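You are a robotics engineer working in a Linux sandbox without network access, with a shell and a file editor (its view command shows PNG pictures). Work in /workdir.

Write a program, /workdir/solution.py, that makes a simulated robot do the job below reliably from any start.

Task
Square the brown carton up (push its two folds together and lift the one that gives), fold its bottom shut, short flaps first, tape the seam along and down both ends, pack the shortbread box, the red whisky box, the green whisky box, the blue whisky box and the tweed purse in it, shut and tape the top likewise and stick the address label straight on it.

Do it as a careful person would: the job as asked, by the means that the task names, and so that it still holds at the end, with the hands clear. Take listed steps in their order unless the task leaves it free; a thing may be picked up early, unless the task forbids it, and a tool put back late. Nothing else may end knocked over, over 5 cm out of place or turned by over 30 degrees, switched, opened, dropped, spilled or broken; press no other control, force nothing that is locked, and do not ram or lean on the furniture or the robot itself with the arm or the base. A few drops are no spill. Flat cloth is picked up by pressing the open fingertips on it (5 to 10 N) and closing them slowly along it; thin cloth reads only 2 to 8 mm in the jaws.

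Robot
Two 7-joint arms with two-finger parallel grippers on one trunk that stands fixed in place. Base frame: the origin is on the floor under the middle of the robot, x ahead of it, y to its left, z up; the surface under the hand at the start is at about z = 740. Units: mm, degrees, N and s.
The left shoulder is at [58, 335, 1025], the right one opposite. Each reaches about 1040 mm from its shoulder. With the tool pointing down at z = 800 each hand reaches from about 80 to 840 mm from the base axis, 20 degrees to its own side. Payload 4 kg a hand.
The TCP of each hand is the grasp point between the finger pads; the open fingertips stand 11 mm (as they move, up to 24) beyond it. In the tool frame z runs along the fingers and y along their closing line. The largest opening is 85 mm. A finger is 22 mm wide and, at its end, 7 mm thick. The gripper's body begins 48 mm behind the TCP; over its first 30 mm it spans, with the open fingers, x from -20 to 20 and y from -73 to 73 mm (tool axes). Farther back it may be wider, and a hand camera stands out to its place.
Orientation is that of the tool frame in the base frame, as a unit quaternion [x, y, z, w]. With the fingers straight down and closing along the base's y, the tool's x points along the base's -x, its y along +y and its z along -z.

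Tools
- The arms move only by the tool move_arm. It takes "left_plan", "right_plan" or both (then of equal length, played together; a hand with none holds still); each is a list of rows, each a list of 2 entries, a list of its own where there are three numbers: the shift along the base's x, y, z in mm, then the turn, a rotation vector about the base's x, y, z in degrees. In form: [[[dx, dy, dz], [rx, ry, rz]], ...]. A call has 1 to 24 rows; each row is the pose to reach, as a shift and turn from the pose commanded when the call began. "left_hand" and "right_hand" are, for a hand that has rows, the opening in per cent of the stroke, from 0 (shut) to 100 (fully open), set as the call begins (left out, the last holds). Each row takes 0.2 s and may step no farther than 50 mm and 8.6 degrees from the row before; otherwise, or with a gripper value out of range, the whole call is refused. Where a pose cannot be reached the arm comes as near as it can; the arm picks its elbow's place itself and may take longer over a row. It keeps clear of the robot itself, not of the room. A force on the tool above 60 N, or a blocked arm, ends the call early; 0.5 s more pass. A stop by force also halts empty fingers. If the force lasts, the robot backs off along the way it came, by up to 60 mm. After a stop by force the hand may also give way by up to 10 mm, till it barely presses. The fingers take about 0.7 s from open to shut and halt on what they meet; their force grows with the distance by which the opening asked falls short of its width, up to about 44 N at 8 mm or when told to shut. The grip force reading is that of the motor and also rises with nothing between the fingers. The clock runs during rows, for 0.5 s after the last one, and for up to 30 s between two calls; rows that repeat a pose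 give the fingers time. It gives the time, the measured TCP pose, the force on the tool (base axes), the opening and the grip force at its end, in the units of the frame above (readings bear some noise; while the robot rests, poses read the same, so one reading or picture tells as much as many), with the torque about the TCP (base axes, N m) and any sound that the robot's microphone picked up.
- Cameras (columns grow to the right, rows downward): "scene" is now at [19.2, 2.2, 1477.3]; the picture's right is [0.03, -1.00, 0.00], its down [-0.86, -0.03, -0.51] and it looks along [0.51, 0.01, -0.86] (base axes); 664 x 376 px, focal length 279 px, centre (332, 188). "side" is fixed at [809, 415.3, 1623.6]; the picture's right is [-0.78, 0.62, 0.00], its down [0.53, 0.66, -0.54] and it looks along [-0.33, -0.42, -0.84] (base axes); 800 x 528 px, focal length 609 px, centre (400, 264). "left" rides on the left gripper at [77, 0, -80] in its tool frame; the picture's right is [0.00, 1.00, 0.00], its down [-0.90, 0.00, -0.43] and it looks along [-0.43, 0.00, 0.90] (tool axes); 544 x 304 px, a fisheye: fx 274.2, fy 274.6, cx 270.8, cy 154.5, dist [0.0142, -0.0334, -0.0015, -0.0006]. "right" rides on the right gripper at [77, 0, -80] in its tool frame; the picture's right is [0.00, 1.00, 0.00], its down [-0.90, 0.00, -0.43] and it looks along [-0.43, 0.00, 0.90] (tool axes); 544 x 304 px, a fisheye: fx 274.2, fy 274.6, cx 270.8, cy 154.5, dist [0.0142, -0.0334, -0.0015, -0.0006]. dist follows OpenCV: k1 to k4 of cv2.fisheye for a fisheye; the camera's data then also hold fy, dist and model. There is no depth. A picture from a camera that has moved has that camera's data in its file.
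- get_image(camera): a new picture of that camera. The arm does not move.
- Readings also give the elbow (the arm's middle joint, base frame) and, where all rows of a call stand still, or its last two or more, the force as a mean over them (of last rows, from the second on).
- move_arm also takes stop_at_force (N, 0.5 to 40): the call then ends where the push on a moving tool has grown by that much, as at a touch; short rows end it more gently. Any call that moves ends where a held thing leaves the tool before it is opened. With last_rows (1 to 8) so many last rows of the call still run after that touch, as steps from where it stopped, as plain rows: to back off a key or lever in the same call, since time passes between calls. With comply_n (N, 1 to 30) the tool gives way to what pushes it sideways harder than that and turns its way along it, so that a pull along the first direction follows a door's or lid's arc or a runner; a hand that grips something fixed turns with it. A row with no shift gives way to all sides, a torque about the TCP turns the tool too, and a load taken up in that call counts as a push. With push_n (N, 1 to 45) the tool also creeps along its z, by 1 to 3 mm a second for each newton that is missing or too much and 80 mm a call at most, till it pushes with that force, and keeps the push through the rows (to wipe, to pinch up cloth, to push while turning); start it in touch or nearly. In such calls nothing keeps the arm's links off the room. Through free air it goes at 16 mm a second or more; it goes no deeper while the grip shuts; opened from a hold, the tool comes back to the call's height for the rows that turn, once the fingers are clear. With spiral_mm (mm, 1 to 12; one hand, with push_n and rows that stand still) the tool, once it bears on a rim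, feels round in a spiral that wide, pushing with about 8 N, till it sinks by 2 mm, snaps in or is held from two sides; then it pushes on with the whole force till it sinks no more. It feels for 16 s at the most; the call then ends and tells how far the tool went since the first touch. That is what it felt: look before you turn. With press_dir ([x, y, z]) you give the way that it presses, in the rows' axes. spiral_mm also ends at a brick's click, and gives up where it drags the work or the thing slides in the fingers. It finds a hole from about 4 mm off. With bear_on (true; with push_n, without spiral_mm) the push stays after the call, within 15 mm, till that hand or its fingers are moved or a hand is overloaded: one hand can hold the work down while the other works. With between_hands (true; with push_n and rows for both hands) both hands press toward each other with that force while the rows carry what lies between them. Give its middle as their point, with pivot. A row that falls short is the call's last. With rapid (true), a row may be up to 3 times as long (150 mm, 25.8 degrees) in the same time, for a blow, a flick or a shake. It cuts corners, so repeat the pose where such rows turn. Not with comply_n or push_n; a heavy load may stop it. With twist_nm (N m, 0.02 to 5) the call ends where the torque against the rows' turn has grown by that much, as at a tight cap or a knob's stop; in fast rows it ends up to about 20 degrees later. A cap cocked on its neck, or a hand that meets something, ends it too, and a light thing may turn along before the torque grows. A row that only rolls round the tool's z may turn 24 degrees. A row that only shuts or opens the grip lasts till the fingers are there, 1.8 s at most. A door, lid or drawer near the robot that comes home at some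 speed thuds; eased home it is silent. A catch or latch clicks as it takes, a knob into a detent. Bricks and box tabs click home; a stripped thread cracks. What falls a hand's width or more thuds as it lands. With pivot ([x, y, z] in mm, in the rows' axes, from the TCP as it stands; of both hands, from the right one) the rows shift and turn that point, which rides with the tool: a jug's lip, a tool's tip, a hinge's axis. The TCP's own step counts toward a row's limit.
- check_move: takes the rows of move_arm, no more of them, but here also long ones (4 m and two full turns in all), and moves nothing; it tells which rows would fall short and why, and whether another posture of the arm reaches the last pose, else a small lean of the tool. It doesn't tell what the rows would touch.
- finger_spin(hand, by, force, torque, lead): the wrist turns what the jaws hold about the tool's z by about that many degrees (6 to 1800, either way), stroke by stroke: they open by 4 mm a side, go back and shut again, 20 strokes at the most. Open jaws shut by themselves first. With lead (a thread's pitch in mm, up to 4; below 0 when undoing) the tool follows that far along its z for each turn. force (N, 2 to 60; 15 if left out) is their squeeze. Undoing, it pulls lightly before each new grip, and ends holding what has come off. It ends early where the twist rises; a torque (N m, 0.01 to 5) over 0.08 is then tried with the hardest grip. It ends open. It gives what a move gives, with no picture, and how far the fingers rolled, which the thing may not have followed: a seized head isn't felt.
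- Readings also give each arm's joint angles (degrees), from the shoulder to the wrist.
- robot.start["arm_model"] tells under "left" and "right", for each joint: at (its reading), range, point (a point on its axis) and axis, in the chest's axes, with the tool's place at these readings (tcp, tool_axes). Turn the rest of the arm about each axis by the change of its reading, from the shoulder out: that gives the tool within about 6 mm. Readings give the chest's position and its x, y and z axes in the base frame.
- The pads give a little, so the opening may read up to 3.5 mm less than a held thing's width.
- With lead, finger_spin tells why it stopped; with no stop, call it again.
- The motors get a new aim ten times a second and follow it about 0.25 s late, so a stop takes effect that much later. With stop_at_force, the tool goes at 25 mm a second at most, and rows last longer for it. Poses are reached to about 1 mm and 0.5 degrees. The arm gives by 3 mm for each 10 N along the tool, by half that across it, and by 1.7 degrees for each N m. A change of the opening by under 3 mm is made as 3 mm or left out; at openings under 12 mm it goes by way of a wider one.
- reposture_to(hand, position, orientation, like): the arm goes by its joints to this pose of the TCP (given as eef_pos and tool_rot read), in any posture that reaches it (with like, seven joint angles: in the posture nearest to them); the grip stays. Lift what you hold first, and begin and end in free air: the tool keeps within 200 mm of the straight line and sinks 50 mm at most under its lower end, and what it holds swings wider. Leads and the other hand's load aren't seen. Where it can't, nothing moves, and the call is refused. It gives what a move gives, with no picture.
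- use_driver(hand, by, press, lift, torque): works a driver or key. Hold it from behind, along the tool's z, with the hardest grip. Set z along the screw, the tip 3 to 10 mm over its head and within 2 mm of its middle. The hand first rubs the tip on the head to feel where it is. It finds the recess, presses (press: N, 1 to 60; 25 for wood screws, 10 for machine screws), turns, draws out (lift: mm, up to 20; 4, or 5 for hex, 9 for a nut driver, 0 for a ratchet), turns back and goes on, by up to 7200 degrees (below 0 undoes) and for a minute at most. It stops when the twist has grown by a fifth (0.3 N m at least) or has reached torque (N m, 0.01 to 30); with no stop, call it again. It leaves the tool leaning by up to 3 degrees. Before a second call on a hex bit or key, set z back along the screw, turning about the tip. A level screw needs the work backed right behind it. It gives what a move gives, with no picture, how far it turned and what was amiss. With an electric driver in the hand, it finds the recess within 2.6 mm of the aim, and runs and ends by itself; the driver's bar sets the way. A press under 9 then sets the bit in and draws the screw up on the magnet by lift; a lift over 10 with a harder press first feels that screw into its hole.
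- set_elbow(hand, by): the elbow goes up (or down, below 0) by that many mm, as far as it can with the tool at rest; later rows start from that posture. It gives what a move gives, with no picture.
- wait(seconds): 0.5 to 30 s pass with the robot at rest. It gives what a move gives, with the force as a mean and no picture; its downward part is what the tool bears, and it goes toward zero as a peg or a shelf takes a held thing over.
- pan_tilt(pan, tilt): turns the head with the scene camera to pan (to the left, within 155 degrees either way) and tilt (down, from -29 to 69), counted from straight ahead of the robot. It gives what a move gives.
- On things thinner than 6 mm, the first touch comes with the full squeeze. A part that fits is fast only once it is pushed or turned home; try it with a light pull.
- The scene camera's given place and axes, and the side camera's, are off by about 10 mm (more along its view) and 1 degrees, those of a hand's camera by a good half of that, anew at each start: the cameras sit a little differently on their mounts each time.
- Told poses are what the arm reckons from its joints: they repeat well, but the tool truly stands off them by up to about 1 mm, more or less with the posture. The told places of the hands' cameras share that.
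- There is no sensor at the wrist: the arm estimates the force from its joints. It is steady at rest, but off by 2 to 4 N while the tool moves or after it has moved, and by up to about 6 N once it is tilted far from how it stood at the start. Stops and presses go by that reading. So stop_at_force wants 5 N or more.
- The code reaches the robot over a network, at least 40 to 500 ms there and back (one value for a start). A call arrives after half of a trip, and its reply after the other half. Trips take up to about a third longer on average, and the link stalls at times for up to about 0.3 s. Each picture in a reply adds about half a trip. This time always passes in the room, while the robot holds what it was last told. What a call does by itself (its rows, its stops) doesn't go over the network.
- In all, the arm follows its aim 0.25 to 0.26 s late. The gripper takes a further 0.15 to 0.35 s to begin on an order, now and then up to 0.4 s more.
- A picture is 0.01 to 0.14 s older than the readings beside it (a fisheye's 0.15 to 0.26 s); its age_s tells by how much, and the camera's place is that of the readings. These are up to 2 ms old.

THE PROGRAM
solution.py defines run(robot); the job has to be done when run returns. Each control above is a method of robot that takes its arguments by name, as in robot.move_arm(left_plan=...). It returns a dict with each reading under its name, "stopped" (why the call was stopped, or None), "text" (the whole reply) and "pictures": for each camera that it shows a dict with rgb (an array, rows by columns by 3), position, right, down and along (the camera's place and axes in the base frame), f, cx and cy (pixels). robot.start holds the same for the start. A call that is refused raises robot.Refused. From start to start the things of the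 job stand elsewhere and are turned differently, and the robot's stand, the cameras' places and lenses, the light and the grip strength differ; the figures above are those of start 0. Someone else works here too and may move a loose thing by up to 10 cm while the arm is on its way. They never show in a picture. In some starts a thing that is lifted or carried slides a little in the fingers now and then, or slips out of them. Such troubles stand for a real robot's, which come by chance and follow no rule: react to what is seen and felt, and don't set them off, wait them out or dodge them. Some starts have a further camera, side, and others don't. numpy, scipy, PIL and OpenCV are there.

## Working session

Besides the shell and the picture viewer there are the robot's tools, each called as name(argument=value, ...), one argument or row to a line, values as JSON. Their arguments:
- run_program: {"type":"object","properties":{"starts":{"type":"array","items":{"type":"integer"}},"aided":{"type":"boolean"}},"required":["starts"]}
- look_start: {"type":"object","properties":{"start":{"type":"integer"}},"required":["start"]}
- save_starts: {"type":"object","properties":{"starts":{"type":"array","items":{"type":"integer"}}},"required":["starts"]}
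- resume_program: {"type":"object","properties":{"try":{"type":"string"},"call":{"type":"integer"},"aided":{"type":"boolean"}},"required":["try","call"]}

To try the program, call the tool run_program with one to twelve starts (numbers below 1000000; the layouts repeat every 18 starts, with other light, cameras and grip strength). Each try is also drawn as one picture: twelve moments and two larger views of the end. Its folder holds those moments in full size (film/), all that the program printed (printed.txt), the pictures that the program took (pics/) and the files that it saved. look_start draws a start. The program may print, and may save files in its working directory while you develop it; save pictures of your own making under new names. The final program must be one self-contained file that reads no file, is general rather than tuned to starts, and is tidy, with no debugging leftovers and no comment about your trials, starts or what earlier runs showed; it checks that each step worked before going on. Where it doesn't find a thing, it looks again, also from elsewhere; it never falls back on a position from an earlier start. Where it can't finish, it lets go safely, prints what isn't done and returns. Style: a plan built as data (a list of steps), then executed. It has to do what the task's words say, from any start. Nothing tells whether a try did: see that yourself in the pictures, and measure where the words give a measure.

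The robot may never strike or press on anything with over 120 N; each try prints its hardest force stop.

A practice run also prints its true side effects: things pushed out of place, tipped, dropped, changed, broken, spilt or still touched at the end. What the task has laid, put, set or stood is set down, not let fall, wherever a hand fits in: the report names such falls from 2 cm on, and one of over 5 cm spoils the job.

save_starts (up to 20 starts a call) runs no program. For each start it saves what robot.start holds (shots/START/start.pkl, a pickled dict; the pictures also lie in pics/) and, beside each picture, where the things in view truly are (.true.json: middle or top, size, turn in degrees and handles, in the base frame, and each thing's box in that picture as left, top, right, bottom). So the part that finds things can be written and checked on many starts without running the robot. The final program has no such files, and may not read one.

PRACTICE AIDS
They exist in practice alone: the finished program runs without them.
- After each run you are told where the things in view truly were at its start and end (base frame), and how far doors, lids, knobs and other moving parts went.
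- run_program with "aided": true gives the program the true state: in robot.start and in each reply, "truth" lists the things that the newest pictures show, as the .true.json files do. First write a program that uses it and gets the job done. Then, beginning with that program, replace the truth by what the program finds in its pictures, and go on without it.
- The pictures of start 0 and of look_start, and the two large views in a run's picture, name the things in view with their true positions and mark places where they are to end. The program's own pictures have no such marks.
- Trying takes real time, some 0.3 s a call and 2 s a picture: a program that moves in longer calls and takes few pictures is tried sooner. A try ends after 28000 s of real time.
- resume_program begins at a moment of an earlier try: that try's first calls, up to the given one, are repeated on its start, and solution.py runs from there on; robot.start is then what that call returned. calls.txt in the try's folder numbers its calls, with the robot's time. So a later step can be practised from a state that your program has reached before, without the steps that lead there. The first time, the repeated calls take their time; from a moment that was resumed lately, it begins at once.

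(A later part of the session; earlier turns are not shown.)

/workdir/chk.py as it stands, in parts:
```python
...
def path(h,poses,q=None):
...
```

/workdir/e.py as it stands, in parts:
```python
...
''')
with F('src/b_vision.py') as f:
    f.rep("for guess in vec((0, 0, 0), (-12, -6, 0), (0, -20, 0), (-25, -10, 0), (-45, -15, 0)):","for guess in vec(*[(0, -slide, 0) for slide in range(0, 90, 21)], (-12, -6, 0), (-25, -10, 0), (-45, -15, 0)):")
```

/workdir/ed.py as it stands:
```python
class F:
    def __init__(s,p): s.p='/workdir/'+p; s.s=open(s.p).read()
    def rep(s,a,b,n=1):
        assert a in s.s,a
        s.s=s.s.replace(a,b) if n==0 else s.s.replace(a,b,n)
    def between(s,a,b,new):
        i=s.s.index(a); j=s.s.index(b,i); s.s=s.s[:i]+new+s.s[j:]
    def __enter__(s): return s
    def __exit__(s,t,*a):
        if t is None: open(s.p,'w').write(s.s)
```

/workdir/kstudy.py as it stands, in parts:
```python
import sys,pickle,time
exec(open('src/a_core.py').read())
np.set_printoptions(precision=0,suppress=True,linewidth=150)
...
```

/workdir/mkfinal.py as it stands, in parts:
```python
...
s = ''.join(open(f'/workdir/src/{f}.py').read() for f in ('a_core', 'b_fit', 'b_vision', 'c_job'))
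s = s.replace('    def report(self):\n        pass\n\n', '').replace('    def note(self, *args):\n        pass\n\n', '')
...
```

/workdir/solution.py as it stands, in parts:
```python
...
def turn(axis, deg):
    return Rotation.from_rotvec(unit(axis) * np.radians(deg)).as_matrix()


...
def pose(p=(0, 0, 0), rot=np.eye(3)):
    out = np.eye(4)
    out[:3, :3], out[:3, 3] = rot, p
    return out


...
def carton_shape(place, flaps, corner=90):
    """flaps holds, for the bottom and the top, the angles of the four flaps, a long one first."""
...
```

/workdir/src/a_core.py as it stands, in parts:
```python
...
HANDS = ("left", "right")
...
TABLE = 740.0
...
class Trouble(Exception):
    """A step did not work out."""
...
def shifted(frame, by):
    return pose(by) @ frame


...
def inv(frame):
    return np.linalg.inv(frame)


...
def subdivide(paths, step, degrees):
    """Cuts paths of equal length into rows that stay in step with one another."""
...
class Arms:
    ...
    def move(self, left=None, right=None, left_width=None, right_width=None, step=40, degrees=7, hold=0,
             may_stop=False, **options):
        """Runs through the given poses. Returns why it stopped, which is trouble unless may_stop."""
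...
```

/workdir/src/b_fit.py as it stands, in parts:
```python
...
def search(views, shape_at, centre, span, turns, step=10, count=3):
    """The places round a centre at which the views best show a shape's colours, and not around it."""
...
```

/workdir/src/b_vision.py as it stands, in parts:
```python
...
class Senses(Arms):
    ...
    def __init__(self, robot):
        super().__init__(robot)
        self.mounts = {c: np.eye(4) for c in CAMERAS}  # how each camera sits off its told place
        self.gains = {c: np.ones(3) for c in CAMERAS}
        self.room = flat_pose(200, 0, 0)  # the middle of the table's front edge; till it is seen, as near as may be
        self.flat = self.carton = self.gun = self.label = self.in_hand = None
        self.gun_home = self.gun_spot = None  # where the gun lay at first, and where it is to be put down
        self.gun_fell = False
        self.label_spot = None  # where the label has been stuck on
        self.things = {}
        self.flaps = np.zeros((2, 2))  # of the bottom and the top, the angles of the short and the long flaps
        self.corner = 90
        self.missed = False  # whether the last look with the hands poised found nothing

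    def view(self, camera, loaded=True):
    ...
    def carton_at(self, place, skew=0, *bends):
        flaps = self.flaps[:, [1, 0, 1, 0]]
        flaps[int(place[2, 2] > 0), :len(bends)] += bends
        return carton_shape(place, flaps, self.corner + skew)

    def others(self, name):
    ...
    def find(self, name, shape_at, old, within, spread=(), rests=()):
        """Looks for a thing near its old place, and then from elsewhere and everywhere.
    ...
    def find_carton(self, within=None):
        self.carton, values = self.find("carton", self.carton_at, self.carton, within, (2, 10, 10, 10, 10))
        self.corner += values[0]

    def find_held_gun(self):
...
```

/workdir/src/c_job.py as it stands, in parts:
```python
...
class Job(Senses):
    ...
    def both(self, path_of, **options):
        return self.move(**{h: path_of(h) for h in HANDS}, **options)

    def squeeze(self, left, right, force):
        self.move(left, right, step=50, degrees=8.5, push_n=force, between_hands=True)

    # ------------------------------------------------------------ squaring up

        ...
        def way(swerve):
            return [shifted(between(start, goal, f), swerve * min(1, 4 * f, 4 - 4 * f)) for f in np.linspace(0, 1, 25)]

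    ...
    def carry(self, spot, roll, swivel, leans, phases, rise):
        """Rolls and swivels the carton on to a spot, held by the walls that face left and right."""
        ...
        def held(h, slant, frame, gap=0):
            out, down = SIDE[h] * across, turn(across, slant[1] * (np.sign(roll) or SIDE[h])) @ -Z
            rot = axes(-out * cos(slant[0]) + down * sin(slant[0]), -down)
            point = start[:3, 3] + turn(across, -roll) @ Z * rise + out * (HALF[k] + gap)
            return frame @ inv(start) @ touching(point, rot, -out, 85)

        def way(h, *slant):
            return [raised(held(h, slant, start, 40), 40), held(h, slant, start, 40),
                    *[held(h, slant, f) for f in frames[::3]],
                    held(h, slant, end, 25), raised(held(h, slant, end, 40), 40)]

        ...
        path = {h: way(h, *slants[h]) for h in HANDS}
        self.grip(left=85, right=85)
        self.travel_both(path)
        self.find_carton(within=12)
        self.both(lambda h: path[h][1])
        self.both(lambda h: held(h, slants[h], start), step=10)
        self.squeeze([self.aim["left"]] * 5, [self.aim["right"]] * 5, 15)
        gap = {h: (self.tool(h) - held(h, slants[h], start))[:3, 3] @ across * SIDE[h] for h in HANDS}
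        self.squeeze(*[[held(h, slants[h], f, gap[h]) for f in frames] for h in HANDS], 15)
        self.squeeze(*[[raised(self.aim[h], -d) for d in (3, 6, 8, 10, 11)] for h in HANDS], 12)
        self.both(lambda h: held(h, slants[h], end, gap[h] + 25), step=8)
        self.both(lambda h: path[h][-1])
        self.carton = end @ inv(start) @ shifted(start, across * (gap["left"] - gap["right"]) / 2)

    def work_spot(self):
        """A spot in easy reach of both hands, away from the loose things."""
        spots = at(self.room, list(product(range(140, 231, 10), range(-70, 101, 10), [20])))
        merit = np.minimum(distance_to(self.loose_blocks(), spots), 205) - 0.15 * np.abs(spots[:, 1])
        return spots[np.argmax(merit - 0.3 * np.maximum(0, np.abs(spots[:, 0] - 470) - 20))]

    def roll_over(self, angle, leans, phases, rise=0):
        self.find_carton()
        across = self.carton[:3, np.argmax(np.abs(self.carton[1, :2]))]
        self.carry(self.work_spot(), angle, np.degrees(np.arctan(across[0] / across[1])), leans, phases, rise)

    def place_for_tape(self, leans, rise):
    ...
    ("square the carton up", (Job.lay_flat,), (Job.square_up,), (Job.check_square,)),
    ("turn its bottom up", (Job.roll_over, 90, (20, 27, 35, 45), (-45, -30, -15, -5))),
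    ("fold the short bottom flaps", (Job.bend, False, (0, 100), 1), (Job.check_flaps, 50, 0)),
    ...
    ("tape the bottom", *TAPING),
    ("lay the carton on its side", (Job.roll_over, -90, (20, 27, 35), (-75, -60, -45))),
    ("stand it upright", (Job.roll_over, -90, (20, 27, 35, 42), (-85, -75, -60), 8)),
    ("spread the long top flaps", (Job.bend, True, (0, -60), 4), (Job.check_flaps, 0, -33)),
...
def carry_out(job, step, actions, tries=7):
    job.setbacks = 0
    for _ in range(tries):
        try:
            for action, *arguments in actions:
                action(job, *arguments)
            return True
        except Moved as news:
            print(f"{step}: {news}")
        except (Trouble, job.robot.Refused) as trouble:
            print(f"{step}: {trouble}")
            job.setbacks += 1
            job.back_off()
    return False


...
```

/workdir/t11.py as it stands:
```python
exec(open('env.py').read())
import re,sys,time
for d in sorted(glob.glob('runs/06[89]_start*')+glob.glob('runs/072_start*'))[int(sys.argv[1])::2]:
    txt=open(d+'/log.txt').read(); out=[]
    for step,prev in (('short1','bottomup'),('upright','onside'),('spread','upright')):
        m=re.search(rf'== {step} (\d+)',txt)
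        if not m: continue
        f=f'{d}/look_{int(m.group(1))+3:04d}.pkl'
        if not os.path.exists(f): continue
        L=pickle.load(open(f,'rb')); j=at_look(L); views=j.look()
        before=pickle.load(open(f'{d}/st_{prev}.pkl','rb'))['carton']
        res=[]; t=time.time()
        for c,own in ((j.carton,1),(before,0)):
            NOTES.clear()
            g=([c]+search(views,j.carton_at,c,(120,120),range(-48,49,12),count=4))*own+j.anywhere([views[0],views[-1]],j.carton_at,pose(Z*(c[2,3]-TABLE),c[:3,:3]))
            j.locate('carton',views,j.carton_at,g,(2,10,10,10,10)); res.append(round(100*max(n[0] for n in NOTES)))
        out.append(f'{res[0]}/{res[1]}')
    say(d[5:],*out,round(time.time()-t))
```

View /workdir/v/a.png

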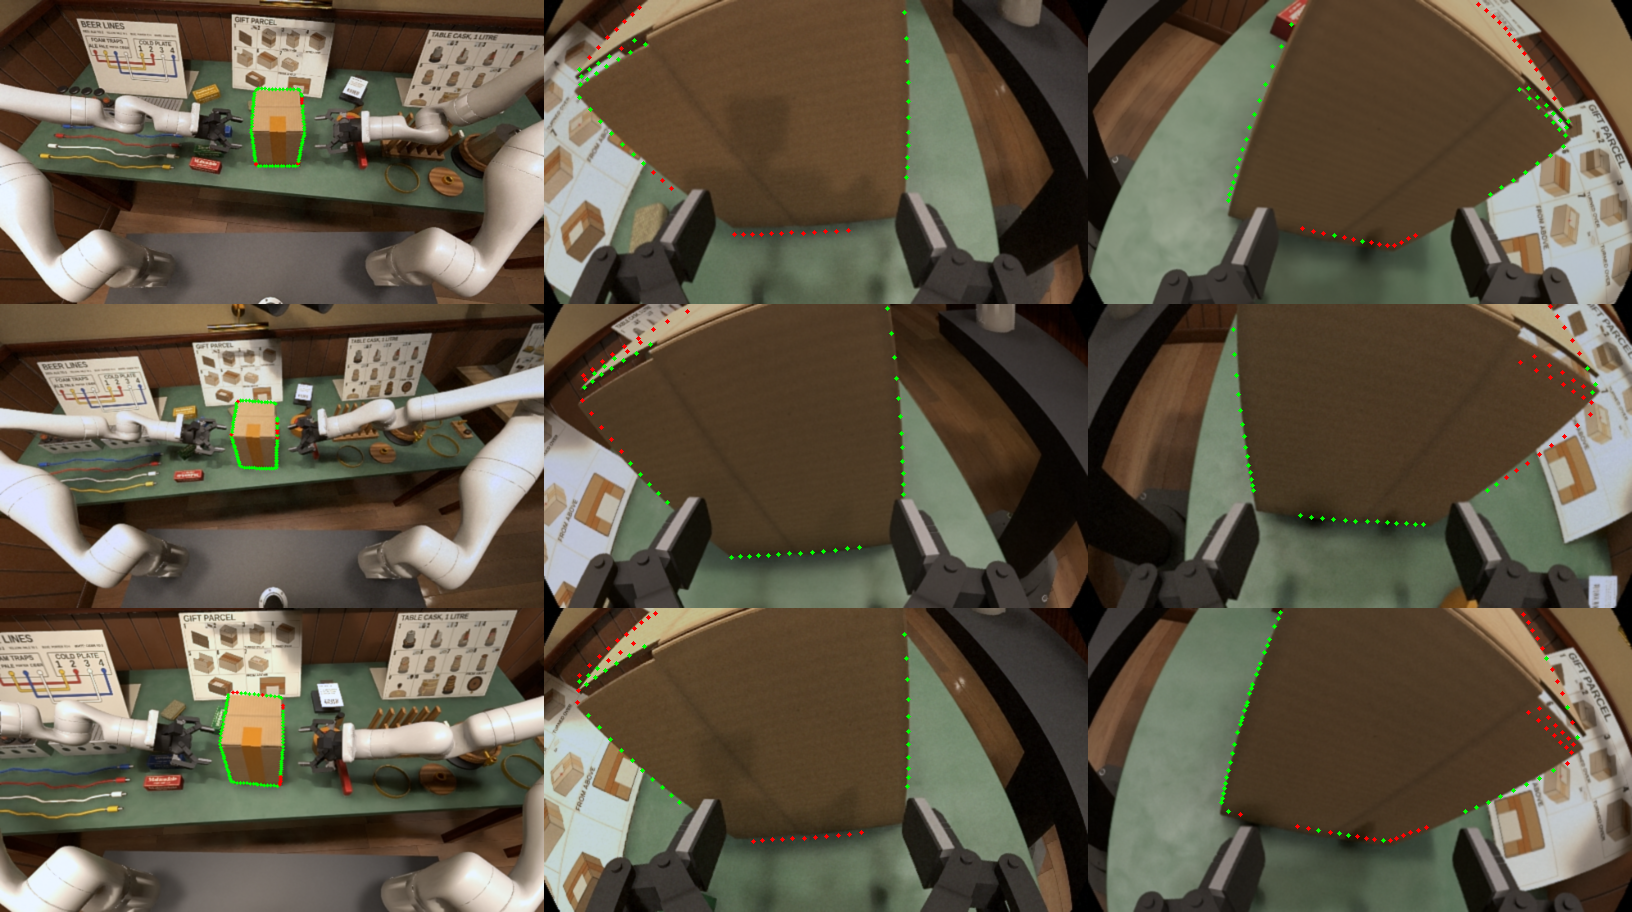

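```bash
cd /workdir; python - <<'E'
from ed import F
with F('src/b_vision.py') as f:
    f.rep('''        flaps = self.flaps[:, [1, 0, 1, 0]]
        flaps[int(place[2, 2] > 0), :len(bends)] += bends
        return carton_shape(place, flaps, self.corner + skew)
''','''        flaps, corner = self.flaps[:, [1, 0, 1, 0]], self.corner + skew
        flaps[int(place[2, 2] > -0.5), :len(bends)] += bends
        lean = (corner - 90) * abs(place[2, 0])  # if it stands on a short wall, that one is level
        return carton_shape(place @ pose(rot=turn(Z, lean)), flaps, corner)
''')
E
python mk.py; sed -i "s/for step,prev in (('short1','bottomup'),('upright','onside'),('spread','upright'))/for step,prev in (('upright','onside'),)/; s/say(d\[5:\],\*out,round(time.time()-t))/say(*out,end=' ')/" t11.py; (timeout 550 python t11.py 0 > /tmp/t11a 2>&1 &  timeout 550 python t11.py 1 > /tmp/t11b 2>&1; wait); cat /tmp/t11a /tmp/t11b | tail -40; cp final_079.py solution.py
```

```text
96/57 98/58 96/59 88/56 97/52 96/47 92/48  92/54 97/56 95/56 95/53 92/52 89/49 94/52 88/58 87/53 91/50 90/44 96/51 95/51 95/45 96/59 97/56 98/49 96/47 97/57 90/55 95/54 86/52 93/52 89/42 89/48 
```

```bash
cd /workdir; sed -n 362,790p src/c_job.py
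```

```text
    def taping_room(self, top):
        """How much room the right arm and the gun have, at the least, while taping a carton at this place."""
        path = [over_seam(top, *p) @ GUN_GRIP for p in tape_way(top)]
        q = postures("right", path[0], 12)
        if not len(q):
            return -1e3
        track, miss = follow("right", q, subdivide([path], 70, 15)[0])
        centres, radii = arm_balls("right", track, [gun_balls(GUN_GRIP)[2:]])
        shoulder = block(pose(SHOULDER["left"]), (-60, -90, -290), (120, 150, 100))
        blocks = OWN_BODY + self.fixed_blocks() + self.label_blocks() + [shoulder]
        gap = (distance_to(blocks, centres) - radii).min((0, 2))
        return (np.minimum(gap, 4 * joint_margin(track).min(0) - 10) - 5 * np.maximum(0, miss - 3)).max()

    def keep_taping_room(self):
        self.find_carton()
        if self.taping_room(self.top()) < 0:
            if self.in_hand is not None:
                self.return_gun()
            self.place_for_tape((50, 65, 80), 15)

    def gun_stage(self):
        """The place from which the gun is lifted, clear of the label and the lamps."""
        return self.room @ flat_pose(min(300, (inv(self.room) @ self.label)[0, 3] - 135), -335, 0, 0)

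    def fetching_path(self, side, lean, tilt):
        """Poses that pinch the end of the gun's handle (2), lift it so that the gun hangs, and lay it on its back."""
        def hand(point, yaw, lean, tilt):
            return pose(point, turn(Z, yaw) @ turn(X, lean) @ turn(Y, tilt) @ axes(-Z, side * X)) @ pose(-10 * Z)

        stage, blocks = self.gun_stage(), self.label_blocks() + self.carton_blocks() + self.fixed_blocks()
        end = max(at(self.gun, [(-u, 34.5, 0) for u in (264, 240, 216)]),
                  key=lambda spot: min(38, distance_to(blocks, spot + 45 * Z)))
        end[2] = max(end[2] - 4, TABLE + 15 + 0.3 * np.hypot(lean, tilt))
        ahead, yaw = turn(Z, yaw_of(self.gun)) @ X, yaw_of(stage)
        angle = wrap(yaw_of(self.gun) + 180 * (self.gun[2, 2] < self.gun[2, 1]) - yaw)
        nearer = X * max(0, at(inv(self.room), end + 140 * ahead)[0] - 290)
        hanging, over = vec(*(end + 140 * ahead - nearer)[:2], TABLE + 345), at(stage, (-70, 34.5, 335))
        grasp = hand(end, yaw + angle, lean, tilt)
        return [raised(grasp, 110), grasp, shifted(grasp, 70 * ahead + 170 * Z - nearer / 3),
                *[hand(hanging * f + over * (1 - f), yaw + angle * f, lean * f / 2, -outward)
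                  for f, outward in ((1, -tilt / 2), (0.5, -4), (0, 25))],
                *[hand(at(stage, (-285 * cos(t), 34.5, 276 * sin(t) + 29 * cos(t))), yaw, 0, -outward)
                  for t, outward in ((80, 44), (68, 38), (55, 18), (40, 0), (20, -15))],
                hand(at(stage, (-264, 34.5, 60 - 33 * abs(self.gun[2, 2]))), yaw, 62 - 62 * abs(self.gun[2, 2]), 20)]

    def pinch_gun(self, paths, way, width):
        """Takes the gun lightly, so that it can swing, at the second pose of a path. Gives the poses that follow."""
        self.park("left")
        self.grip(right=width + 30 + 10 * (self.setbacks % 3))
        self.travel("right", *paths(*way)["right"])
        self.find_gun(within=25)
        _, grasp, *rest = paths(*way)["right"]
        self.move(right=raised(grasp, 45), step=20)
        if self.move(right=grasp, step=5, stop_at_force=12, may_stop=True):
            self.move(right=raised(self.aim["right"], 6), step=3)
        self.grip(right=width - 3)
        return rest

    def draw_gun(self, limit):
        """Draws the gun by its roll to where its handle has more room, unless that is more awkward than limit."""
        blocks = self.fixed_blocks()[1:] + self.carton_blocks() + self.others("tape gun")
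        rim, on_edge = rims(gun_blocks(self.gun))[::3], abs(self.gun[2, 1]) > abs(self.gun[2, 2])
        width, height, press = (53, 12, {}) if on_edge else (24, 31, dict(push_n=12, press_dir=[0, 0, -1]))

        def merit(by):
            gaps = np.array([distance_to([b], np.linspace(rim, rim + by, 7)).min(1) for b in blocks])
            hub, end = at(self.gun, [(-104, 60, 0), (-264, 34.5, 0)]) + by
            room = min(110, distance_to(blocks, end + 45 * Z)) - abs(at(inv(self.room), hub)[0] - 220) / 4
            return room + 4 * min(0, (gaps.min(1) - np.minimum(5, gaps[:, 0])).min()) - norm(by) / 20

        def paths(side, bearing, tilt):
            rot = turn(Z, yaw_of(self.gun)) @ turn(turn(Z, bearing) @ Y, tilt) @ axes(-Z, side * X)
            grasp = tip_pose(at(self.gun, (-104, 60, -2)) + height * Z, rot, width)
            return {"right": [raised(grasp, 90), *[grasp] * 6, shifted(grasp, shift)]}

        shift = max(vec(*product(range(-320, 161, 20), range(-200, 201, 20), [0])), key=merit)
        way = self.plainest(paths, (1, -1), (0, 25, -25), [(0, 20, -20), (40, -40)], avoid=self.carton_blocks())
        if norm(shift) < 50 or self.awkwardness(paths(*way), self.carton_blocks()) > limit:
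            return False
        self.move(right=self.pinch_gun(paths, way, width), step=10, may_stop=True, **press)
        self.gun, self.gun_fell = shifted(self.gun, shift), True
        self.grip(right=width + 22)
        self.move(right=raised(self.aim["right"], 90), step=15)
        self.park("right")
        return True

    def fetch_gun(self):
        """Brings the gun back from wherever and however it lies, or first out of a tight spot."""
        def paths(*way):
            return {"right": self.fetching_path(*way)}

        way = self.plainest(paths, (1, -1), (0, 12, -12, 24, -24), [(0, 25, -25), (42, -42)],
                            avoid=self.carton_blocks())
        cost, width = self.awkwardness(paths(*way), self.carton_blocks()), 32 - 10 * abs(self.gun[2, 2])
        if cost > 400 and self.draw_gun(cost):
            return
        path = self.pinch_gun(paths, way, width)
        if self.width("right") < width - 2:
            raise Trouble("the fingers have missed the gun's handle")
        self.gun, self.gun_fell = self.gun_stage() @ GUN_RESTS[0], True
        self.move(right=path[:4] + [raised(path[4], 40)], step=14, degrees=6)
        self.move(right=raised(path[4], -75), step=5, stop_at_force=7, may_stop=True)  # till its head is on the table
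        higher = (self.aim["right"] - path[4])[2, 3] * vec(0.95, 0.85, 0.65, 0.35, 0)
        self.move(right=list(map(raised, path[5:], higher)), step=14, degrees=6, may_stop=True)
        self.grip(right=width + 22)
        self.move(right=[raised(self.aim["right"] @ pose(-45 * Z), by) for by in (0, 70)], step=12)
        self.park("right")

    def take_gun(self):
        if self.load["right"]:
            return
        for _ in range(4):
            self.find_gun()
            shift, spin = difference(self.gun, self.gun_stage())
            if norm(shift) < 160 and norm(spin) < 45 or norm((self.gun - self.gun_home)[:3, 3]) < 10:
                break
            self.fetch_gun()
        else:
            raise Trouble("the gun does not lie ready")
        taping = self.rate("right", [over_seam(self.top(), *p) @ GUN_GRIP for p in tape_way(self.top())])[0]
        self.grip(right=42)
        self.travel("right", raised(self.gun @ GUN_GRIP, 90), *self.gun_lift(GUN_GRIP), then=taping[:1])
        self.find_gun(within=25)
        grasp = self.gun @ GUN_GRIP
        self.move(right=[raised(grasp, 60), grasp], step=20)
        self.grip(right=0)
        if abs(self.width("right") - 22) > 4:
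            self.grip(right=50)
            raise Trouble("the fingers have missed the gun's handle")
        self.in_hand = GUN_GRIP
        self.load["right"] = [gun_balls(self.in_hand)]
        self.move(right=self.gun_lift(GUN_GRIP), step=14, degrees=5)

    def gun_lift(self, grip):
        """The hand's way up. Held level the gun would droop, so its head stays on the table till it hangs."""
        free, way = self.gun_stage(), []
        stages = (0, 0, 0, 0), (0.4, 0, 14, 10), (0.8, 0, 30, 23), (1, 0, 48, 38), (1, -13, 60, 56)
        for part, yaw, roll, swing in stages:
            gun = between(self.gun, free, part) @ pose(rot=turn(Z, yaw) @ turn(X, roll) @ turn(Z, -swing))
            gun[2, 3] = TABLE + 2 + 29 * cos(roll) + 12 * sin(roll)
            way.append(gun @ grip)
        return way + [free @ pose((-20, 45, 110), turn(Z, -26) @ turn(X, 74) @ turn(Z, -72)) @ grip]

    def return_gun(self):
        self.gun = self.gun_spot.copy()
        way = self.gun_lift(self.in_hand)[::-1]
        self.travel("right", *way)
        self.move(right=way[1:], step=14, degrees=5)
        self.move(right=raised(way[-1], -3), step=2)
        self.load["right"], self.in_hand = [], None
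        self.grip(right=42)
        self.move(right=raised(self.aim["right"], 100), step=25)

    def put_gun_away(self):
        if not carry_out(self, "put the gun away", [(Job.take_gun,), (Job.return_gun,)], 3):
            raise Trouble("the gun is not in its place")

    def leave_label_free(self):
        """Chooses a spot for the gun, nearer than its own if need be, that lets a hand get at the label."""
        centres = np.array([[at(p, HAND_BALLS[:, :3]) for p in self.label_path(1, yaw)] for yaw in LABEL_YAWS])

        def room(gun):
            return min(10, (distance_to(gun_blocks(gun), centres) - HAND_BALLS[:, 3]).min((1, 2)).max())

        self.gun_spot = max((shifted(self.gun_home, -by * self.room[:3, 0]) for by in (0, 30, 70, 100, 130)), key=room)

    def put_gun_back(self):
        self.gun_spot = self.gun_home
        if self.in_hand is None:
            self.find_gun()
        if self.in_hand is not None or sum(norm(d) for d in difference(self.gun, self.gun_home)) > 42:
            self.put_gun_away()

    def gun_pose(self, *place):
        return over_seam(self.top(), *place) @ self.in_hand

    def roller(self):
        return (inv(self.top()) @ self.tool("right") @ inv(self.in_hand))[[0, 2], 3]

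    def holding_path(self, lean, side):
        """The left hand's poses to straddle the seam's near end (3), change to the left flap (4) and leave (1)."""
        straddle = touching(vec(-85, 0, 0), axes(vec(sin(lean), 0, -cos(lean)), -X), -Z, 70)
        hold = touching(vec(0, 55, 0), axes(vec(0, -sin(35), -cos(35)), turn(Z, side) @ -X), -Z)
        return [self.top() @ shifted(p, by) for p, by in (
            (straddle, 80 * Z), (straddle, 40 * Z), (straddle, Z), (straddle, 25 * Z), (straddle, (0, 90, 25)),
            (hold, (0, 20, 25)), (hold, 8 * Z), (hold, (0, 30, 70)))]

    def hold_seam(self):
        lane = [b for p in tape_way(self.top())[-4:] for b in gun_blocks(over_seam(self.top(), *p))]
        self.holding = min(product((15, 25, 6), (0, -30)),
                           key=lambda c: self.rate("left", self.holding_path(*c), lane=lane)[1][0])
        self.grip(left=70)
        self.travel("left", *self.holding_path(*self.holding), lane=lane)
        self.find_carton(within=15)
        self.move(left=self.holding_path(*self.holding)[1:3], step=10)
        self.move(left=self.aim["left"], hold=5, push_n=18, press_dir=[0, 0, -1], bear_on=True)
        self.upper_flaps()[:] = 90, 90
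        self.find_carton(within=40)

    def tape_path(self):
        return [self.gun_pose(*p) for p in tape_way(self.top())]

    def tape_ready(self):
        self.find_carton()
        self.travel("right", *self.tape_path())
        self.find_held_gun()
        slide, droop = difference(GUN_GRIP, self.in_hand)
        if norm(slide) > 12 or norm(droop) > 8:
            self.return_gun()
            raise Moved("the gun has slid in the fingers")

    def roll(self, *places, **options):
        """Takes the roller slowly through places (along, height, pitch)."""
        self.move(right=[self.gun_pose(*p) for p in places], step=5, degrees=3, **options)
        if self.width("right") > (32 if places[-1][2] > 110 else 26):
            raise Trouble("the gun has caught on the carton")

    def press_wall(self, along, height, pitch):
        """Brings the roller against an end wall, till it pushes well or begins to pry the fingers apart.

        Gives the place at which to end a stroke: a weak grip keeps up its push only while it gives way."""
        outward = np.sign(along)
        self.roll((along + 9 * outward, height, pitch), (along + 4 * outward, height, pitch), hold=2)
        self.aim["right"] = self.tool("right")
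        free, width = self.force("right"), self.width("right")
        for along in along - outward * vec(3, 6, 9, 12):
            self.roll((along, height, pitch), hold=2)
            push = outward * (self.force("right") - free) @ self.top()[:3, 0]
            print("wall", round(along, 1), round(push, 1), round(self.width("right") - width, 1), self.roller())
            if push > 5.5 or self.width("right") > width + 0.7:
                break
        return along - outward * np.clip(7 - push, 0, 4)

    def tape(self):
        self.find_held_gun()
        self.upper_flaps()[:] = FOLDED  # till the tape is seen to hold them down
        self.move(right=[self.tape_path()[1], self.gun_pose(146, -30, 62, 50), self.gun_pose(140, -38, 56)], step=25)
        along = self.press_wall(125, -38, 56)
        self.roll((along, -6, 56), (124, 13, 56), (117, 21, 64), (102, 20, 86), (102, 16, 86), hold=2)
        press = dict(push_n=float(np.clip(13 + self.force("right")[2], 6, 15)), press_dir=[0, 0, -1])
        self.roll((102, 16, 86), hold=7, **press)
        self.roll((-5, self.roller()[1], 86), hold=2, **press)
        self.hold_flap()
        self.roll((-102, self.roller()[1], 96), hold=2, **press)
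        height = self.roller()[1] - 12
        self.roll((-112, height + 14, 104), (-130, height + 12, 115), (-134, height + 8, 140))
        along = self.press_wall(-125, height - 9, 158)
        self.roll((along, height - 44, 158))
        print(self.roller(), self.force("right"), self.width("right"))
        for pitch in (130, 123, 116):
            self.roll((min(along + 1, -116), height - 44, pitch), hold=2)
            if "snap" in self.state["text"]:
                break
        self.move(right=self.tape_path()[-2:], step=12)
        way_back = [self.gun_pose(-50, 45, 92, 120), self.tape_path()[0]]  # low, and over the table
        if self.can_follow("right", way_back) and self.setbacks < 3:
            self.move(right=way_back, step=18, degrees=5)
        self.move(left=self.holding_path(*self.holding)[7], step=20)

    def hold_flap(self):
        path = self.holding_path(*self.holding)
        self.move(left=path[3], step=15)
        self.move(left=path[4:7], left_width=0)
        self.move(left=raised(path[6], -5), hold=6, push_n=18, press_dir=[0, 0, -1], bear_on=True)

    # ------------------------------------------------------------ packing

    def in_carton(self, name):
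        return distance_to([block(self.carton, -HALF, HALF)], self.things[name][:3, 3]) < 0

    def packing_path(self, name, pick_side, put_side, slant):
        """Poses above a thing, on it, lifted, above the carton and in it."""
        (_, width, height), (lower_at, _, floor), place = GOODS[name], PACKING[name], self.things[name]
        lean, depth = turn(Y, slant[0]), min(19, height - 3 - (width / 2 + 5) * abs(sin(slant[1])))
        grasp = place @ tip_pose(Z * (height / 2 - depth), turn(X, slant[1]) @ axes(-Z, pick_side * X) @ lean, width)
        put = self.top() @ tip_pose(vec(lower_at, 0, floor + height - depth), axes(-Z, put_side * Y) @ lean, width)
        nearer = np.clip(max(place[0, 3] - 670, place[0, 3] - self.room[0, 3] - 380), 0, 80)
        above = shifted(grasp, (-nearer / 4, 0, 180 if self.in_carton(name) else 80))
        return [above, grasp, shifted(grasp, (-nearer, 0, 200)), raised(put, 93 - floor), put]

    def draw_clear(self, name):
        """Slides a thing under the fingertips to where they have room on both its sides, if they have none."""
        half, blocks = vec(*GOODS[name]) / 2, self.fixed_blocks() + self.carton_blocks() + self.others(name)
        rim = at(self.things[name], edge_points(half, 15)[0] * (1, 1, 0))
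        fingers = at(self.things[name], list(product((-11, 0, 11), (half[1] + 20, -half[1] - 20), [0])))
        if distance_to(blocks, fingers).min() > -2 or self.in_carton(name):
            return

        def merit(by):
            gaps = [distance_to(blocks, rim + part * by).min() for part in (0, 0.3, 0.6, 1)]
            return distance_to(blocks, fingers + by).min() + 2 * min(0, min(gaps) - min(3, gaps[0])) - norm(by) / 20

        def paths(hand, side, lean):
            on_top = self.things[name] @ touching(Z * half[2], axes(-Z, side * Y) @ turn(Y, lean), -Z, 36)
            return {hand: [raised(on_top, 110), raised(on_top, 4), on_top, shifted(on_top, shift)]}

        shift = max(vec(*product(range(-70, 71, 10), range(-70, 71, 10), [0])), key=merit)
        h, *way = self.plainest(paths, HANDS, (1, -1), ([0], (20, -20)), avoid=self.carton_blocks())
        if self.awkwardness(paths(h, *way), self.carton_blocks()) > 300:
            return
        self.park(HANDS[h == "left"])
        self.grip(**{h: 36})
        self.travel(h, *paths(h, *way)[h])
        self.find_thing(name, within=25)
        _, ready, on_top, end = paths(h, *way)[h]
        self.move(**{h: ready}, step=20)
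        self.move(**{h: [on_top] * 5 + [end]}, step=6, push_n=7, press_dir=[0, 0, -1])
        self.move(**{h: raised(self.aim[h], 130)}, step=25)
        self.things[name] = shifted(self.things[name], shift)
        self.find_thing(name)

    def take_thing(self, name):
        if any(self.load.values()):
            return
        self.find_carton()
        self.find_thing(name)
        self.draw_clear(name)

        def paths(hand, *way):
            return {hand: self.packing_path(name, *way)}

        walls = [] if self.in_carton(name) else self.carton_blocks()
        hands = HANDS[:1 if self.things[name][1, 3] > 100 else 2]
        slants = [(0, 0)], [(12, 0), (0, 9), (0, -9)], [(20, 0), (14, 12), (14, -12), (0, 17), (0, -17)]
        h, *way = self.taken = self.plainest(paths, hands, (1, -1), (1, -1), slants, avoid=walls)
        self.park(HANDS[h == "left"])
        self.grip(**{h: GOODS[name][1] + 22})
        self.travel(h, *self.packing_path(name, *way))
        self.find_thing(name, within=25)
        _, grasp, lifted = self.packing_path(name, *way)[:3]
        self.move(**{h: [raised(grasp, 45), grasp]}, step=20)
        self.grip(**{h: GOODS[name][1] - 4})
        print("grip", self.state[h + "_gripper_force"], self.width(h))
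        if self.state[h + "_gripper_force"] < 4:
            raise Trouble(f"the fingers have missed the {name}")
        self.load[h] = [vec((35, 0, 20, 30), (-35, 0, 20, 30))]
        self.move(**{h: [raised(grasp, 45), lifted]}, step=30)

    def put_thing(self, name):
        """Lowers a thing into the carton, crosswise, and moves it along, which shoves its neighbour aside."""
        (_, width, height), (lower_at, shove_to, floor), (h, *way) = GOODS[name], PACKING[name], self.taken
        self.find_carton()
        self.reach(h, *self.packing_path(name, *way)[3:])
        self.find_carton(within=15)
        above, put = self.packing_path(name, *way)[3:]
        self.things[name] = self.top() @ pose((lower_at, 0, floor + height / 2), turn(Z, 90))
        self.move(**{h: [above, raised(put, 25)]}, step=30)
        shove = self.top()[:3, 0] * (shove_to - lower_at)
        if shove.any():
            self.move(**{h: [raised(put, 9), shifted(raised(put, 9), shove)]}, step=8)
        self.move(**{h: shifted(raised(put, -6), shove)}, step=3, stop_at_force=6, may_stop=True)
        if self.tool(h)[2, 3] > put[2, 3] + 18:
            raise Trouble(f"the {name} does not go down")
        self.load[h] = []
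        self.grip(**{h: width + 8})
        self.move(**{h: raised(self.aim[h], 93 - floor)}, step=30)
        upper_face = product(shove_to + vec(-12, -6, 0, 6, 12), range(-36, 37, 6), [floor + height])
        if self.shows_colour(name.split()[0], at(self.top(), list(upper_face))) < 0.12:
            self.find_thing(name)
        if not self.in_carton(name):
            raise Trouble(f"the {name} is not in the carton")
        del self.things[name]

    # ------------------------------------------------------------ the label

    def label_path(self, side, yaw):
        grasp = self.label @ label_grip(side, yaw)
        return [raised(grasp @ pose(-50 * Z), 70), grasp @ pose(-45 * Z), grasp @ pose(-22 * Z), grasp]

    def take_label(self):
        if self.load["right"]:
            return
        self.find_label()
        choice = self.plainest(lambda *way: {"right": self.label_path(*way)},
                               (1, -1), (LABEL_YAWS[:-1], LABEL_YAWS[-1:]), limit=120)
        self.grip(right=24)
        self.travel("right", *self.label_path(*choice))
        self.find_label(within=20)
        self.move(right=self.label_path(*choice)[1], step=15)
        for margin in (7, 10, 13):
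            self.label_grip = label_grip(*choice, margin)
            grasp = self.label @ self.label_grip
            self.move(right=grasp, step=8)
            self.grip(right=0)
            if self.width("right") < 2.3:
                self.load["right"] = [vec((0, 0, 60, 60))]
                self.move(right=[raised(grasp, 20), raised(grasp, 80)], step=6)
                return
            self.grip(right=24)
        self.move(right=self.label_path(*choice)[1], step=8)
        raise Trouble("the fingers catch the label's stand")

    def stick_label(self):
        self.find_carton()

        def target(yaw):
            return self.top() @ pose(rot=turn(Z, yaw)) @ pose((0, 35, 0))

        def paths(yaw):
            return {"right": [target(yaw) @ pose((along - 42, 0, height), turn(Y, dip)) @ pose(42 * X) @ self.label_grip
                              for along, height, dip in ((14, 115, 0), (14, 58, 8), (7, 27, 22))]}

        def pads(along, height, side):
            label = target(yaw)
            rot = axes(-label[:3, 0] * sin(15) - Z * cos(15), side * label[:3, 0])
            return touching(at(label, (along, -2, height)), rot, -Z, 36)

        yaw, = self.easiest(paths, (0, 180))
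        side, = self.easiest(lambda s: {"left": [pads(130, 90, s), pads(40, 0, s), pads(-50, 0, s)]}, (1, -1))
        press = dict(push_n=12, press_dir=[0, 0, -1])
        self.grip(left=36)
        self.travel("left", pads(130, 90, side), pads(40, 0, side), pads(-50, 0, side))
        self.travel("right", *paths(yaw)["right"])
        self.find_carton(within=30)
        self.find_held_label()
        self.load["right"] = []
        _, low, laid = paths(yaw)["right"]
        self.move(right=low, step=15)
        self.move(right=laid, step=4)
        self.move(left=[pads(44, 40, side), pads(44, 6, side)], step=20)
        self.move(left=pads(44, 2, side), hold=6, bear_on=True, **press)
        self.grip(right=14)
        self.move(right=laid @ pose((0, 0, -60)), step=6)
        self.move(right=raised(low @ pose((0, 0, -90)), 50))
        for along in (*np.linspace(34, -50, 9), 52):
            self.move(left=[raised(self.aim["left"], 12), pads(along, 10, side), pads(along, 2, side)], step=10)
            self.move(left=self.aim["left"], hold=8, **press)
        self.move(left=raised(self.aim["left"], 100), step=20)
        self.label_spot = target(yaw)
```

```bash
cd /workdir; cat runs/0[5-7]*/log.txt | grep -o "\[['\"].*['\"]\] q" | sed 's/[0-9.-]\+/N/g' | cut -c1-230 | sort | uniq -c | sort -rn | head -24
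```

```text
    594 ['heard: rip'] q
    230 ['stopped in row N (left hand): the force on the tool changed by as much as was asked'] q
    173 ['heard: rip, rip, rip'] q
    134 ['stopped in row N (left hand): the held thing left the tool'] q
    128 ['stopped in row N (right hand): the held thing left the tool'] q
     82 ['heard: snap'] q
     75 ['stopped in row N (right hand): the force on the tool changed by as much as was asked'] q
     73 ['heard: thud'] q
     32 ['heard: rip, rip, rip, rip'] q
     17 ['heard: rip, rip'] q
     16 ['heard: snap, rip, snap'] q
     11 ['heard: snap, rip, snap, rip, snap'] q
     10 ['stopped (right hand): the held thing left the tool'] q
      7 ['right hand out of reach, approached as far as the arm can: row N (row N: joint N at its end (N is at the shoulder); short by N mm and N degrees)'] q
      6 ['heard: rip, snap, rip'] q
      5 ['stopped in row N (right hand): the force on the tool passed its limit at N N (the readings are from after the stop)'] q
      5 ['stopped in row N (right hand): the arm was blocked (hand on something outside)'] q
      4 ['the right forearm leant on something, up to N N'] q
      4 ['stopped in row N (left hand): the force on the tool passed its limit at N N (the readings are from after the stop)'] q
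      4 ['left hand out of reach, approached as far as the arm can: row N (row N: joint N at its end (N is at the shoulder); short by N mm and N degrees)'] q
      4 ['heard: rip, rip, rip, rip, rip'] q
      3 ['stopped (right hand): the arm was blocked (hand on something outside)'] q
      3 ['heard: thud', 'stopped (right hand): the held thing left the tool'] q
      3 ['heard: snap, rip, snap, rip, snap, rip, snap, rip'] q
```

```bash
cd /workdir; python - <<'E'
from ed import F
with F('src/a_core.py') as f:
    f.rep('''                stopped, done = None, max(1, int(re.search(r"row (\\d+)", self.state["text"]).group(1)) - 1)
                done = min(done, len(next(iter(rows.values()))))
                rest = subdivide([[self.aim[h], *r[done:]] for h, r in rows.items()], 49, 8.4)
                rows, done = dict(zip(rows, rest)), 0
            rows = {h: r[done:] for h, r in rows.items()}
''','''                row = re.search(r"row (\\d+)", self.state["text"])
                stopped, done = None, max(1, int(row[1]) - 1) if row else done
            rows = dict(zip(rows, subdivide([[self.aim[h], *r[done:]] for h, r in rows.items()], 49, 8.4)))
''')
with F('src/b_vision.py') as f:
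    f.rep('''        self.corner = 90
''','''        self.corner = 90
        self.carton_rests = []  # the ways in which the carton may stand, while that is in doubt
''')
    f.rep('''        self.carton, values = self.find("carton", self.carton_at, self.carton, within, (2, 10, 10, 10, 10))
        self.corner += values[0]
''','''        self.carton, values = self.find("carton", self.carton_at, self.carton, within, (2, 10, 10, 10, 10),
                                        self.carton_rests)
        self.corner, self.carton_rests = self.corner + values[0], []
''')
with F('src/c_job.py') as f:
    f.rep('''    def squeeze(self, left, right, force):
        self.move(left, right, step=50, degrees=8.5, push_n=force, between_hands=True)
''','''    def squeeze(self, left, right, force):
        """Moves what is between the hands; slowly, as the carton folds up if they get out of step."""
        self.move(left, right, step=6, degrees=2.1, push_n=force, between_hands=True)
''')
    f.rep('''        self.squeeze(*[[held(h, slants[h], f, gap[h]) for f in frames] for h in HANDS], 15)
''','''        self.carton_rests = [pose(Z * (f[2, 3] - TABLE), f[:3, :3]) for f in (start, end) if roll]
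        self.squeeze(*[[held(h, slants[h], f, gap[h]) for f in frames] for h in HANDS], 15)
''')
    f.rep('''        self.both(lambda h: held(h, slants[h], end, gap[h] + 25), step=8)
        self.both(lambda h: path[h][-1])
        self.carton = end @ inv(start) @ shifted(start, across * (gap["left"] - gap["right"]) / 2)
''','''        self.carton = end @ inv(start) @ shifted(start, across * (gap["left"] - gap["right"]) / 2)
        self.both(lambda h: held(h, slants[h], end, gap[h] + 25), step=8)
        self.both(lambda h: path[h][-1])
''')
    f.rep('''    def roll_over(self, angle, leans, phases, rise=0):
        self.find_carton()
        across = self.carton[:3, np.argmax(np.abs(self.carton[1, :2]))]
        self.carry(self.work_spot(), angle, np.degrees(np.arctan(across[0] / across[1])), leans, phases, rise)
''','''    def roll_over(self, up, leans, phases, rise=0):
        """Rolls the carton till it is seen with its top up (1), sideways (0) or down (-1)."""
        for _ in range(3):
            self.find_carton()
            if round(self.carton[2, 2]) == up:
                return
            level = [way * np.sign(way[1]) for way in self.carton[:3, :2].T if abs(way[2]) < 0.5]
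            across = max(level, key=lambda way: way[1])
            angle = min((-90, 90), key=lambda a: round(abs(turn(across, a)[2] @ self.carton[:3, 2] - up)))
            self.carry(self.work_spot(), angle, np.degrees(np.arctan(across[0] / across[1])), leans, phases, rise)
        raise Trouble("the carton does not turn over")
''')
    f.rep('(Job.roll_over, 90, (20','(Job.roll_over, -1, (20')
    f.rep('(Job.roll_over, -90, (20, 27, 35), ','(Job.roll_over, 0, (20, 27, 35), ')
    f.rep('(Job.roll_over, -90, (20, 27, 35, 42), ','(Job.roll_over, 1, (20, 27, 35, 42), ')
    f.rep('except (Trouble, job.robot.Refused) as trouble:','except (Trouble, ValueError, job.robot.Refused) as trouble:')
E
cat mock.py; cat mock3.sh
```

```text
# mock.py [layouts...] : kinematic dry run of solution.py (dev build with truth)
import sys,json,pickle,os,io,contextlib,time
D=os.environ.get('D','/tmp/mock'); os.makedirs(D,exist_ok=True); os.chdir(D)
G={}; exec(compile(open('/workdir/solution.py').read(),'solution.py','exec'),G); globals().update({k:v for k,v in G.items() if not k.startswith('__')})
LAY=json.load(open('/workdir/layouts.json'))
class Mock:
    class Refused(Exception): pass
    def __init__(s,k):
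        s.start=pickle.load(open(f'/workdir/shots/{k}/start.pkl','rb')); s.start['truth']=LAY[str(k)]['truth']
        s.q={h:vec(*s.start[h+'_joint angles']) for h in HANDS}; s.w={h:85 for h in HANDS}; s.t=0; s.job=None; s.worst={}; s.step=''; s.gl={}
        s.cmd={h:tool_at(h,s.q[h]) for h in HANDS}; s.start.update(s.reply())
    def reply(s,stopped=None):
        r={'stopped':stopped,'text':'','time':s.t,'pictures':{}}
        for h in HANDS:
            T=tool_at(h,s.q[h]); r.update({h+'_eef_pos':T[:3,3].tolist(),h+'_tool_rot':Rotation.from_matrix(T[:3,:3]).as_quat().tolist(),h+'_joint angles':s.q[h].tolist(),h+'_ft_force':[0,0,0],h+'_torque':[0,0,0],h+'_grip_width':s.w[h],h+'_gripper_force':20})
        return r
    def note(s,tracks):
        n=max(len(t) for t in tracks.values()); T={h:tracks.get(h,np.repeat(s.q[h][None],n,0)) for h in HANDS}
        B={h:arm_balls(h,T[h],s.job.load[h]) for h in HANDS}; w=s.worst.setdefault(s.step,{})
        def put(k,v,x=''):
            if v<w.get(k,1e9): w[k]=v; WH[s.step,k]=str([x.lineno for x in traceback.extract_stack() if x.filename=='solution.py'][0]-OFF)+x
        D=norm(B['left'][0][:,:,None]-B['right'][0][:,None])-B['left'][1][:,None]-B['right'][1]
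        put('arms',min(D[:,:10].min(),D[:,:,:10].min())); put('hands',D[:,:22,:22].min())
        if s.job.in_hand is not None and 'right' in tracks:
            p=forward('right',T['right'])[0]; s.gl[s.step]=s.gl.get(s.step,0)+int(norm(np.diff(p,axis=0)).sum())
        for h in tracks:
            put('J'+h[0],joint_margin(T[h]).min(),'j%d'%(1+np.minimum(T[h]-LOW,HIGH-T[h]).min(0).argmin())); D=np.array([(distance_to([b],B[h][0])-B[h][1]).min(0) for b in s.job.fixed_blocks()[1:]+OWN_BODY]); put('room'+h[0],D.min(),'b%d/%d'%np.unravel_index(D.argmin(),D.shape))
            put('tab'+h[0],(B[h][0][:,:,2]-B[h][1]-TABLE)[:,np.r_[:10,12:len(HAND_BALLS)+10]].min())
    def move_arm(s,**kw):
        tr={}; miss=0
        for h in HANDS:
            if kw.get(h+'_hand') is not None: s.w[h]=max(kw[h+'_hand']*0.85,22*any(x.name=='take_gun' for x in traceback.extract_stack()))
            if h+'_plan' not in kw: continue
            rows=[pose(s.cmd[h][:3,3]+d,Rotation.from_rotvec(np.radians(r)).as_matrix()@s.cmd[h][:3,:3]) for d,r in kw[h+'_plan']]
            tr[h],m=follow(h,s.q[h],rows); s.q[h]=tr[h][-1]; s.cmd[h]=rows[-1]; miss=max(miss,m)
        s.t+=0.5+0.2*len(rows); s.note(tr); return s.reply('short' if miss>10 else None)
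    def reposture_to(s,hand,position,orientation,like):
        q=vec(*like)
        if hand=='right' and s.job.in_hand is not None: CARRY.append((s.step,[x.name for x in traceback.extract_stack() if x.name in('tape_ready','return_gun')],[inv(s.job.room)@tool_at(hand,x)@inv(s.job.in_hand) for x in np.linspace(s.q[hand],q,12)],inv(s.job.room)@s.job.top(),inv(s.job.room)@s.job.label,s.q[hand].copy(),q))
        s.note({hand:np.linspace(s.q[hand],q,20)}); s.t+=np.abs(q-s.q[hand]).max()/12; s.q[hand]=q; s.cmd[hand]=tool_at(hand,q); return s.reply()
    def wait(s,seconds): s.t+=seconds; return s.reply()
    def get_image(s,camera): return {'pictures':{camera:{'rgb':np.zeros((4,4,3),np.uint8)}}}
    def pan_tilt(s,**k): return s.reply()
MOCKW={}; WH={}; OFF=open('/workdir/solution.py').read().split('# ---------------------------------------------------------------- the job')[0].count('\n')-2
def press_wall(s,along,height,pitch):
    s.roll((along+13*np.sign(along),height,pitch)); s.roll((along,height,pitch)); return along
Job.press_wall=press_wall
def survey(self):
    lay=LAY[str(K)]; self.room=np.array(lay['room']); get=lambda n:[t for t in lay['truth'] if t['name']==n]
    c=(get("brown carton")+[dict(centre=[506,77],yaw=-111)])[0]; self.flat=flat_pose(*c["centre"][:2],c["yaw"])
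    g=get("red tape gun"); g=flat_pose(*g[0]["centre"][:2],g[0]["yaw"]) if g else self.room@pose((225,-290,0)); self.gun=np.array(lay['gun']) if 'gun' in lay else g@pose((142,-51,29))
    l=get("address label")[0]; self.label=flat_pose(*l["centre"][:2],l["yaw"]+90,815); w=sorted(get("whisky box"),key=lambda t:t.get("colour",0))
    self.things={n:flat_pose(*t["centre"][:2],t["yaw"],t["centre"][2]) for n,t in zip(GOODS,get("shortbread box")+w+get("tweed purse"))}
    if SEED:
        self.room=jit(self.room,3,9,.5); self.gun=jit(self.gun,2*WILD,2*WILD,.5*WILD); self.label=jit(self.label,2*WILD,2*WILD,WILD); self.flat=jit(self.flat,2,2,.5)
        self.things={n:jit(p,2*WILD,2*WILD,2*WILD**2) for n,p in self.things.items()}
        w=[n for n in GOODS if 'whisky' in n]; self.things.update(zip(w,[self.things[n] for n in RNG.permutation(w)])) if WILD>1 else 0
    self.gun_home=self.gun_spot=self.gun.copy(); self.park(*HANDS); true=self.flat; self.flat=jit(true,10,10,1) if SEED else true
    self.views_of_flat(); self.flat=true; self.park(*HANDS)
SEED=int(os.environ.get('SEED',0)); WILD=float(os.environ.get('WILD',1))
def jit(p,*s): return moved(p,RNG.normal(0,s))
_carry=Job.carry
def carry(s,*a):
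    _carry(s,*a)
    if SEED: s.carton=jit(s.carton,4,3,1)
Job.carry=carry
Senses.survey=survey; PLAN[0]=('',(survey,)); Senses.find=lambda s,n,sh,old,w,spread=(),rests=():(old,np.zeros(len(spread))); Senses.view=Senses.look=lambda *a,**k:[]
Senses.find_held_gun=Senses.find_held_label=lambda s:None; Senses.shows_colour=lambda *a:1
def check_tape(s): s.look_from(at(s.top(),(135,0,-20)),HANDS,[165],(180,150,-150),(.45,.3))
Senses.locate=lambda s,n,*a,**k:n=='carton'
SUB={Job.check_flaps:lambda *a:None,Job.check_tape:check_tape}
G['LOG']=open('log.txt','w'); G['MOCK']=True
VERB='-v' in sys.argv; only=[a[1:] for a in sys.argv if a[0]=='+']
for k in [int(a) for a in sys.argv[1:] if a.isdigit()] or range(18):
    m=Mock(k); job=Job(Counting(m,0)); m.job=job; out=''; t0=time.process_time()
    CARRY=[]; K=k; RNG=np.random.default_rng(100*SEED+k)
    for name,(_,*acts) in zip(NAMES,PLAN):
        m.step=name; G['LOG'].write(f'== {name}\n')
        try:
            with contextlib.redirect_stdout(G['LOG']): [SUB.get(f,f)(job,*args) for f,*args in acts]
        except Exception as e: out+=f' {name}: TROUBLE {e!r} {[f.lineno for f in traceback.extract_tb(e.__traceback__)][1:]}'; break
    pickle.dump(CARRY,open(f'/tmp/carry_{k}.pkl','wb'))
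    for name,w in m.worst.items():
        bad={a:f'{round(v)}@{WH[name,a]}' for a,v in w.items() if VERB and (not only or name in only) or v<{'h':-15,'J':5,'r':12,'a':5,'t':5}[a[0]]}
        if bad: out+=f' {name}{bad}'.replace("'",'').replace(': ','=').replace(',','')
    print(f'{k}/{SEED}',f't={m.t:.0f} gun',*m.gl.values(),out,flush=True)
#!/bin/bash
# mock3.sh WILD seeds... : noisy mock on all layouts -> /tmp/m3.txt
export OMP_NUM_THREADS=1 OPENBLAS_NUM_THREADS=1 WILD=$1; shift
for s in "$@"; do for k in ${KS:-$(seq 0 17)}; do echo $s $k; done; done | xargs -P 2 -L 1 bash -c 'SEED=$0 D=/tmp/mock_$0_$1 python /workdir/mock.py $1' > /tmp/m3.txt 2>&1
grep TROUBLE /tmp/m3.txt | sed -E 's/ [a-z0-9]+\{.*//' | cut -c1-200; wc -l /tmp/m3.txt
```

```bash
cd /workdir; python - <<'E'
from ed import F
with F('src/c_job.py') as f:
    f.rep('''            level = [way * np.sign(way[1]) for way in self.carton[:3, :2].T if abs(way[2]) < 0.5]
            across = max(level, key=lambda way: way[1])
''','''            across = max(*self.carton[:3, :2].T, *-self.carton[:3, :2].T, key=lambda way: way[1])
''')
E
python mk.py; KS="0 1 5 6" timeout 500 ./mock3.sh 1 1; cut -c1-260 /tmp/m3.txt
cat > pre7.py <<'E'
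_both = Job.both; N = [0]
def both(s, path_of, **o):
    if o.get('step') == 8 and not N[0]:
        N[0] = 1; s.move(right=path_of('right'), step=8); raise Trouble('pretend fell short')
    return _both(s, path_of, **o)
Job.both = both
E
python mk.py pre=/workdir/pre7.py stop=crease
```

```text
4 /tmp/m3.txt
1/1 t=1231 gun 2732 2795  tape1{Jr=4@616j4 roomr=8@606b2/15}
0/1 t=1247 gun 2672 2894  tape1{Jr=4@616j4 roomr=11@606b9/8} tape2{roomr=11@606b9/8} label{roomr=-1@756b9/22}
5/1 t=1249 gun 2569 2750  bottomup{roomr=-15@248b7/8} tape1{roomr=8@606b9/8} upright{Jr=-2@248j4 roomr=9@248b7/8} spread{Jr=0@319j4} label{roomr=7@793b8/3} check3{roomr=7@-6b8/3}
6/1 t=1191 gun 2704 2582  bottomup{Jr=2@248j4 roomr=8@248b7/21}
```

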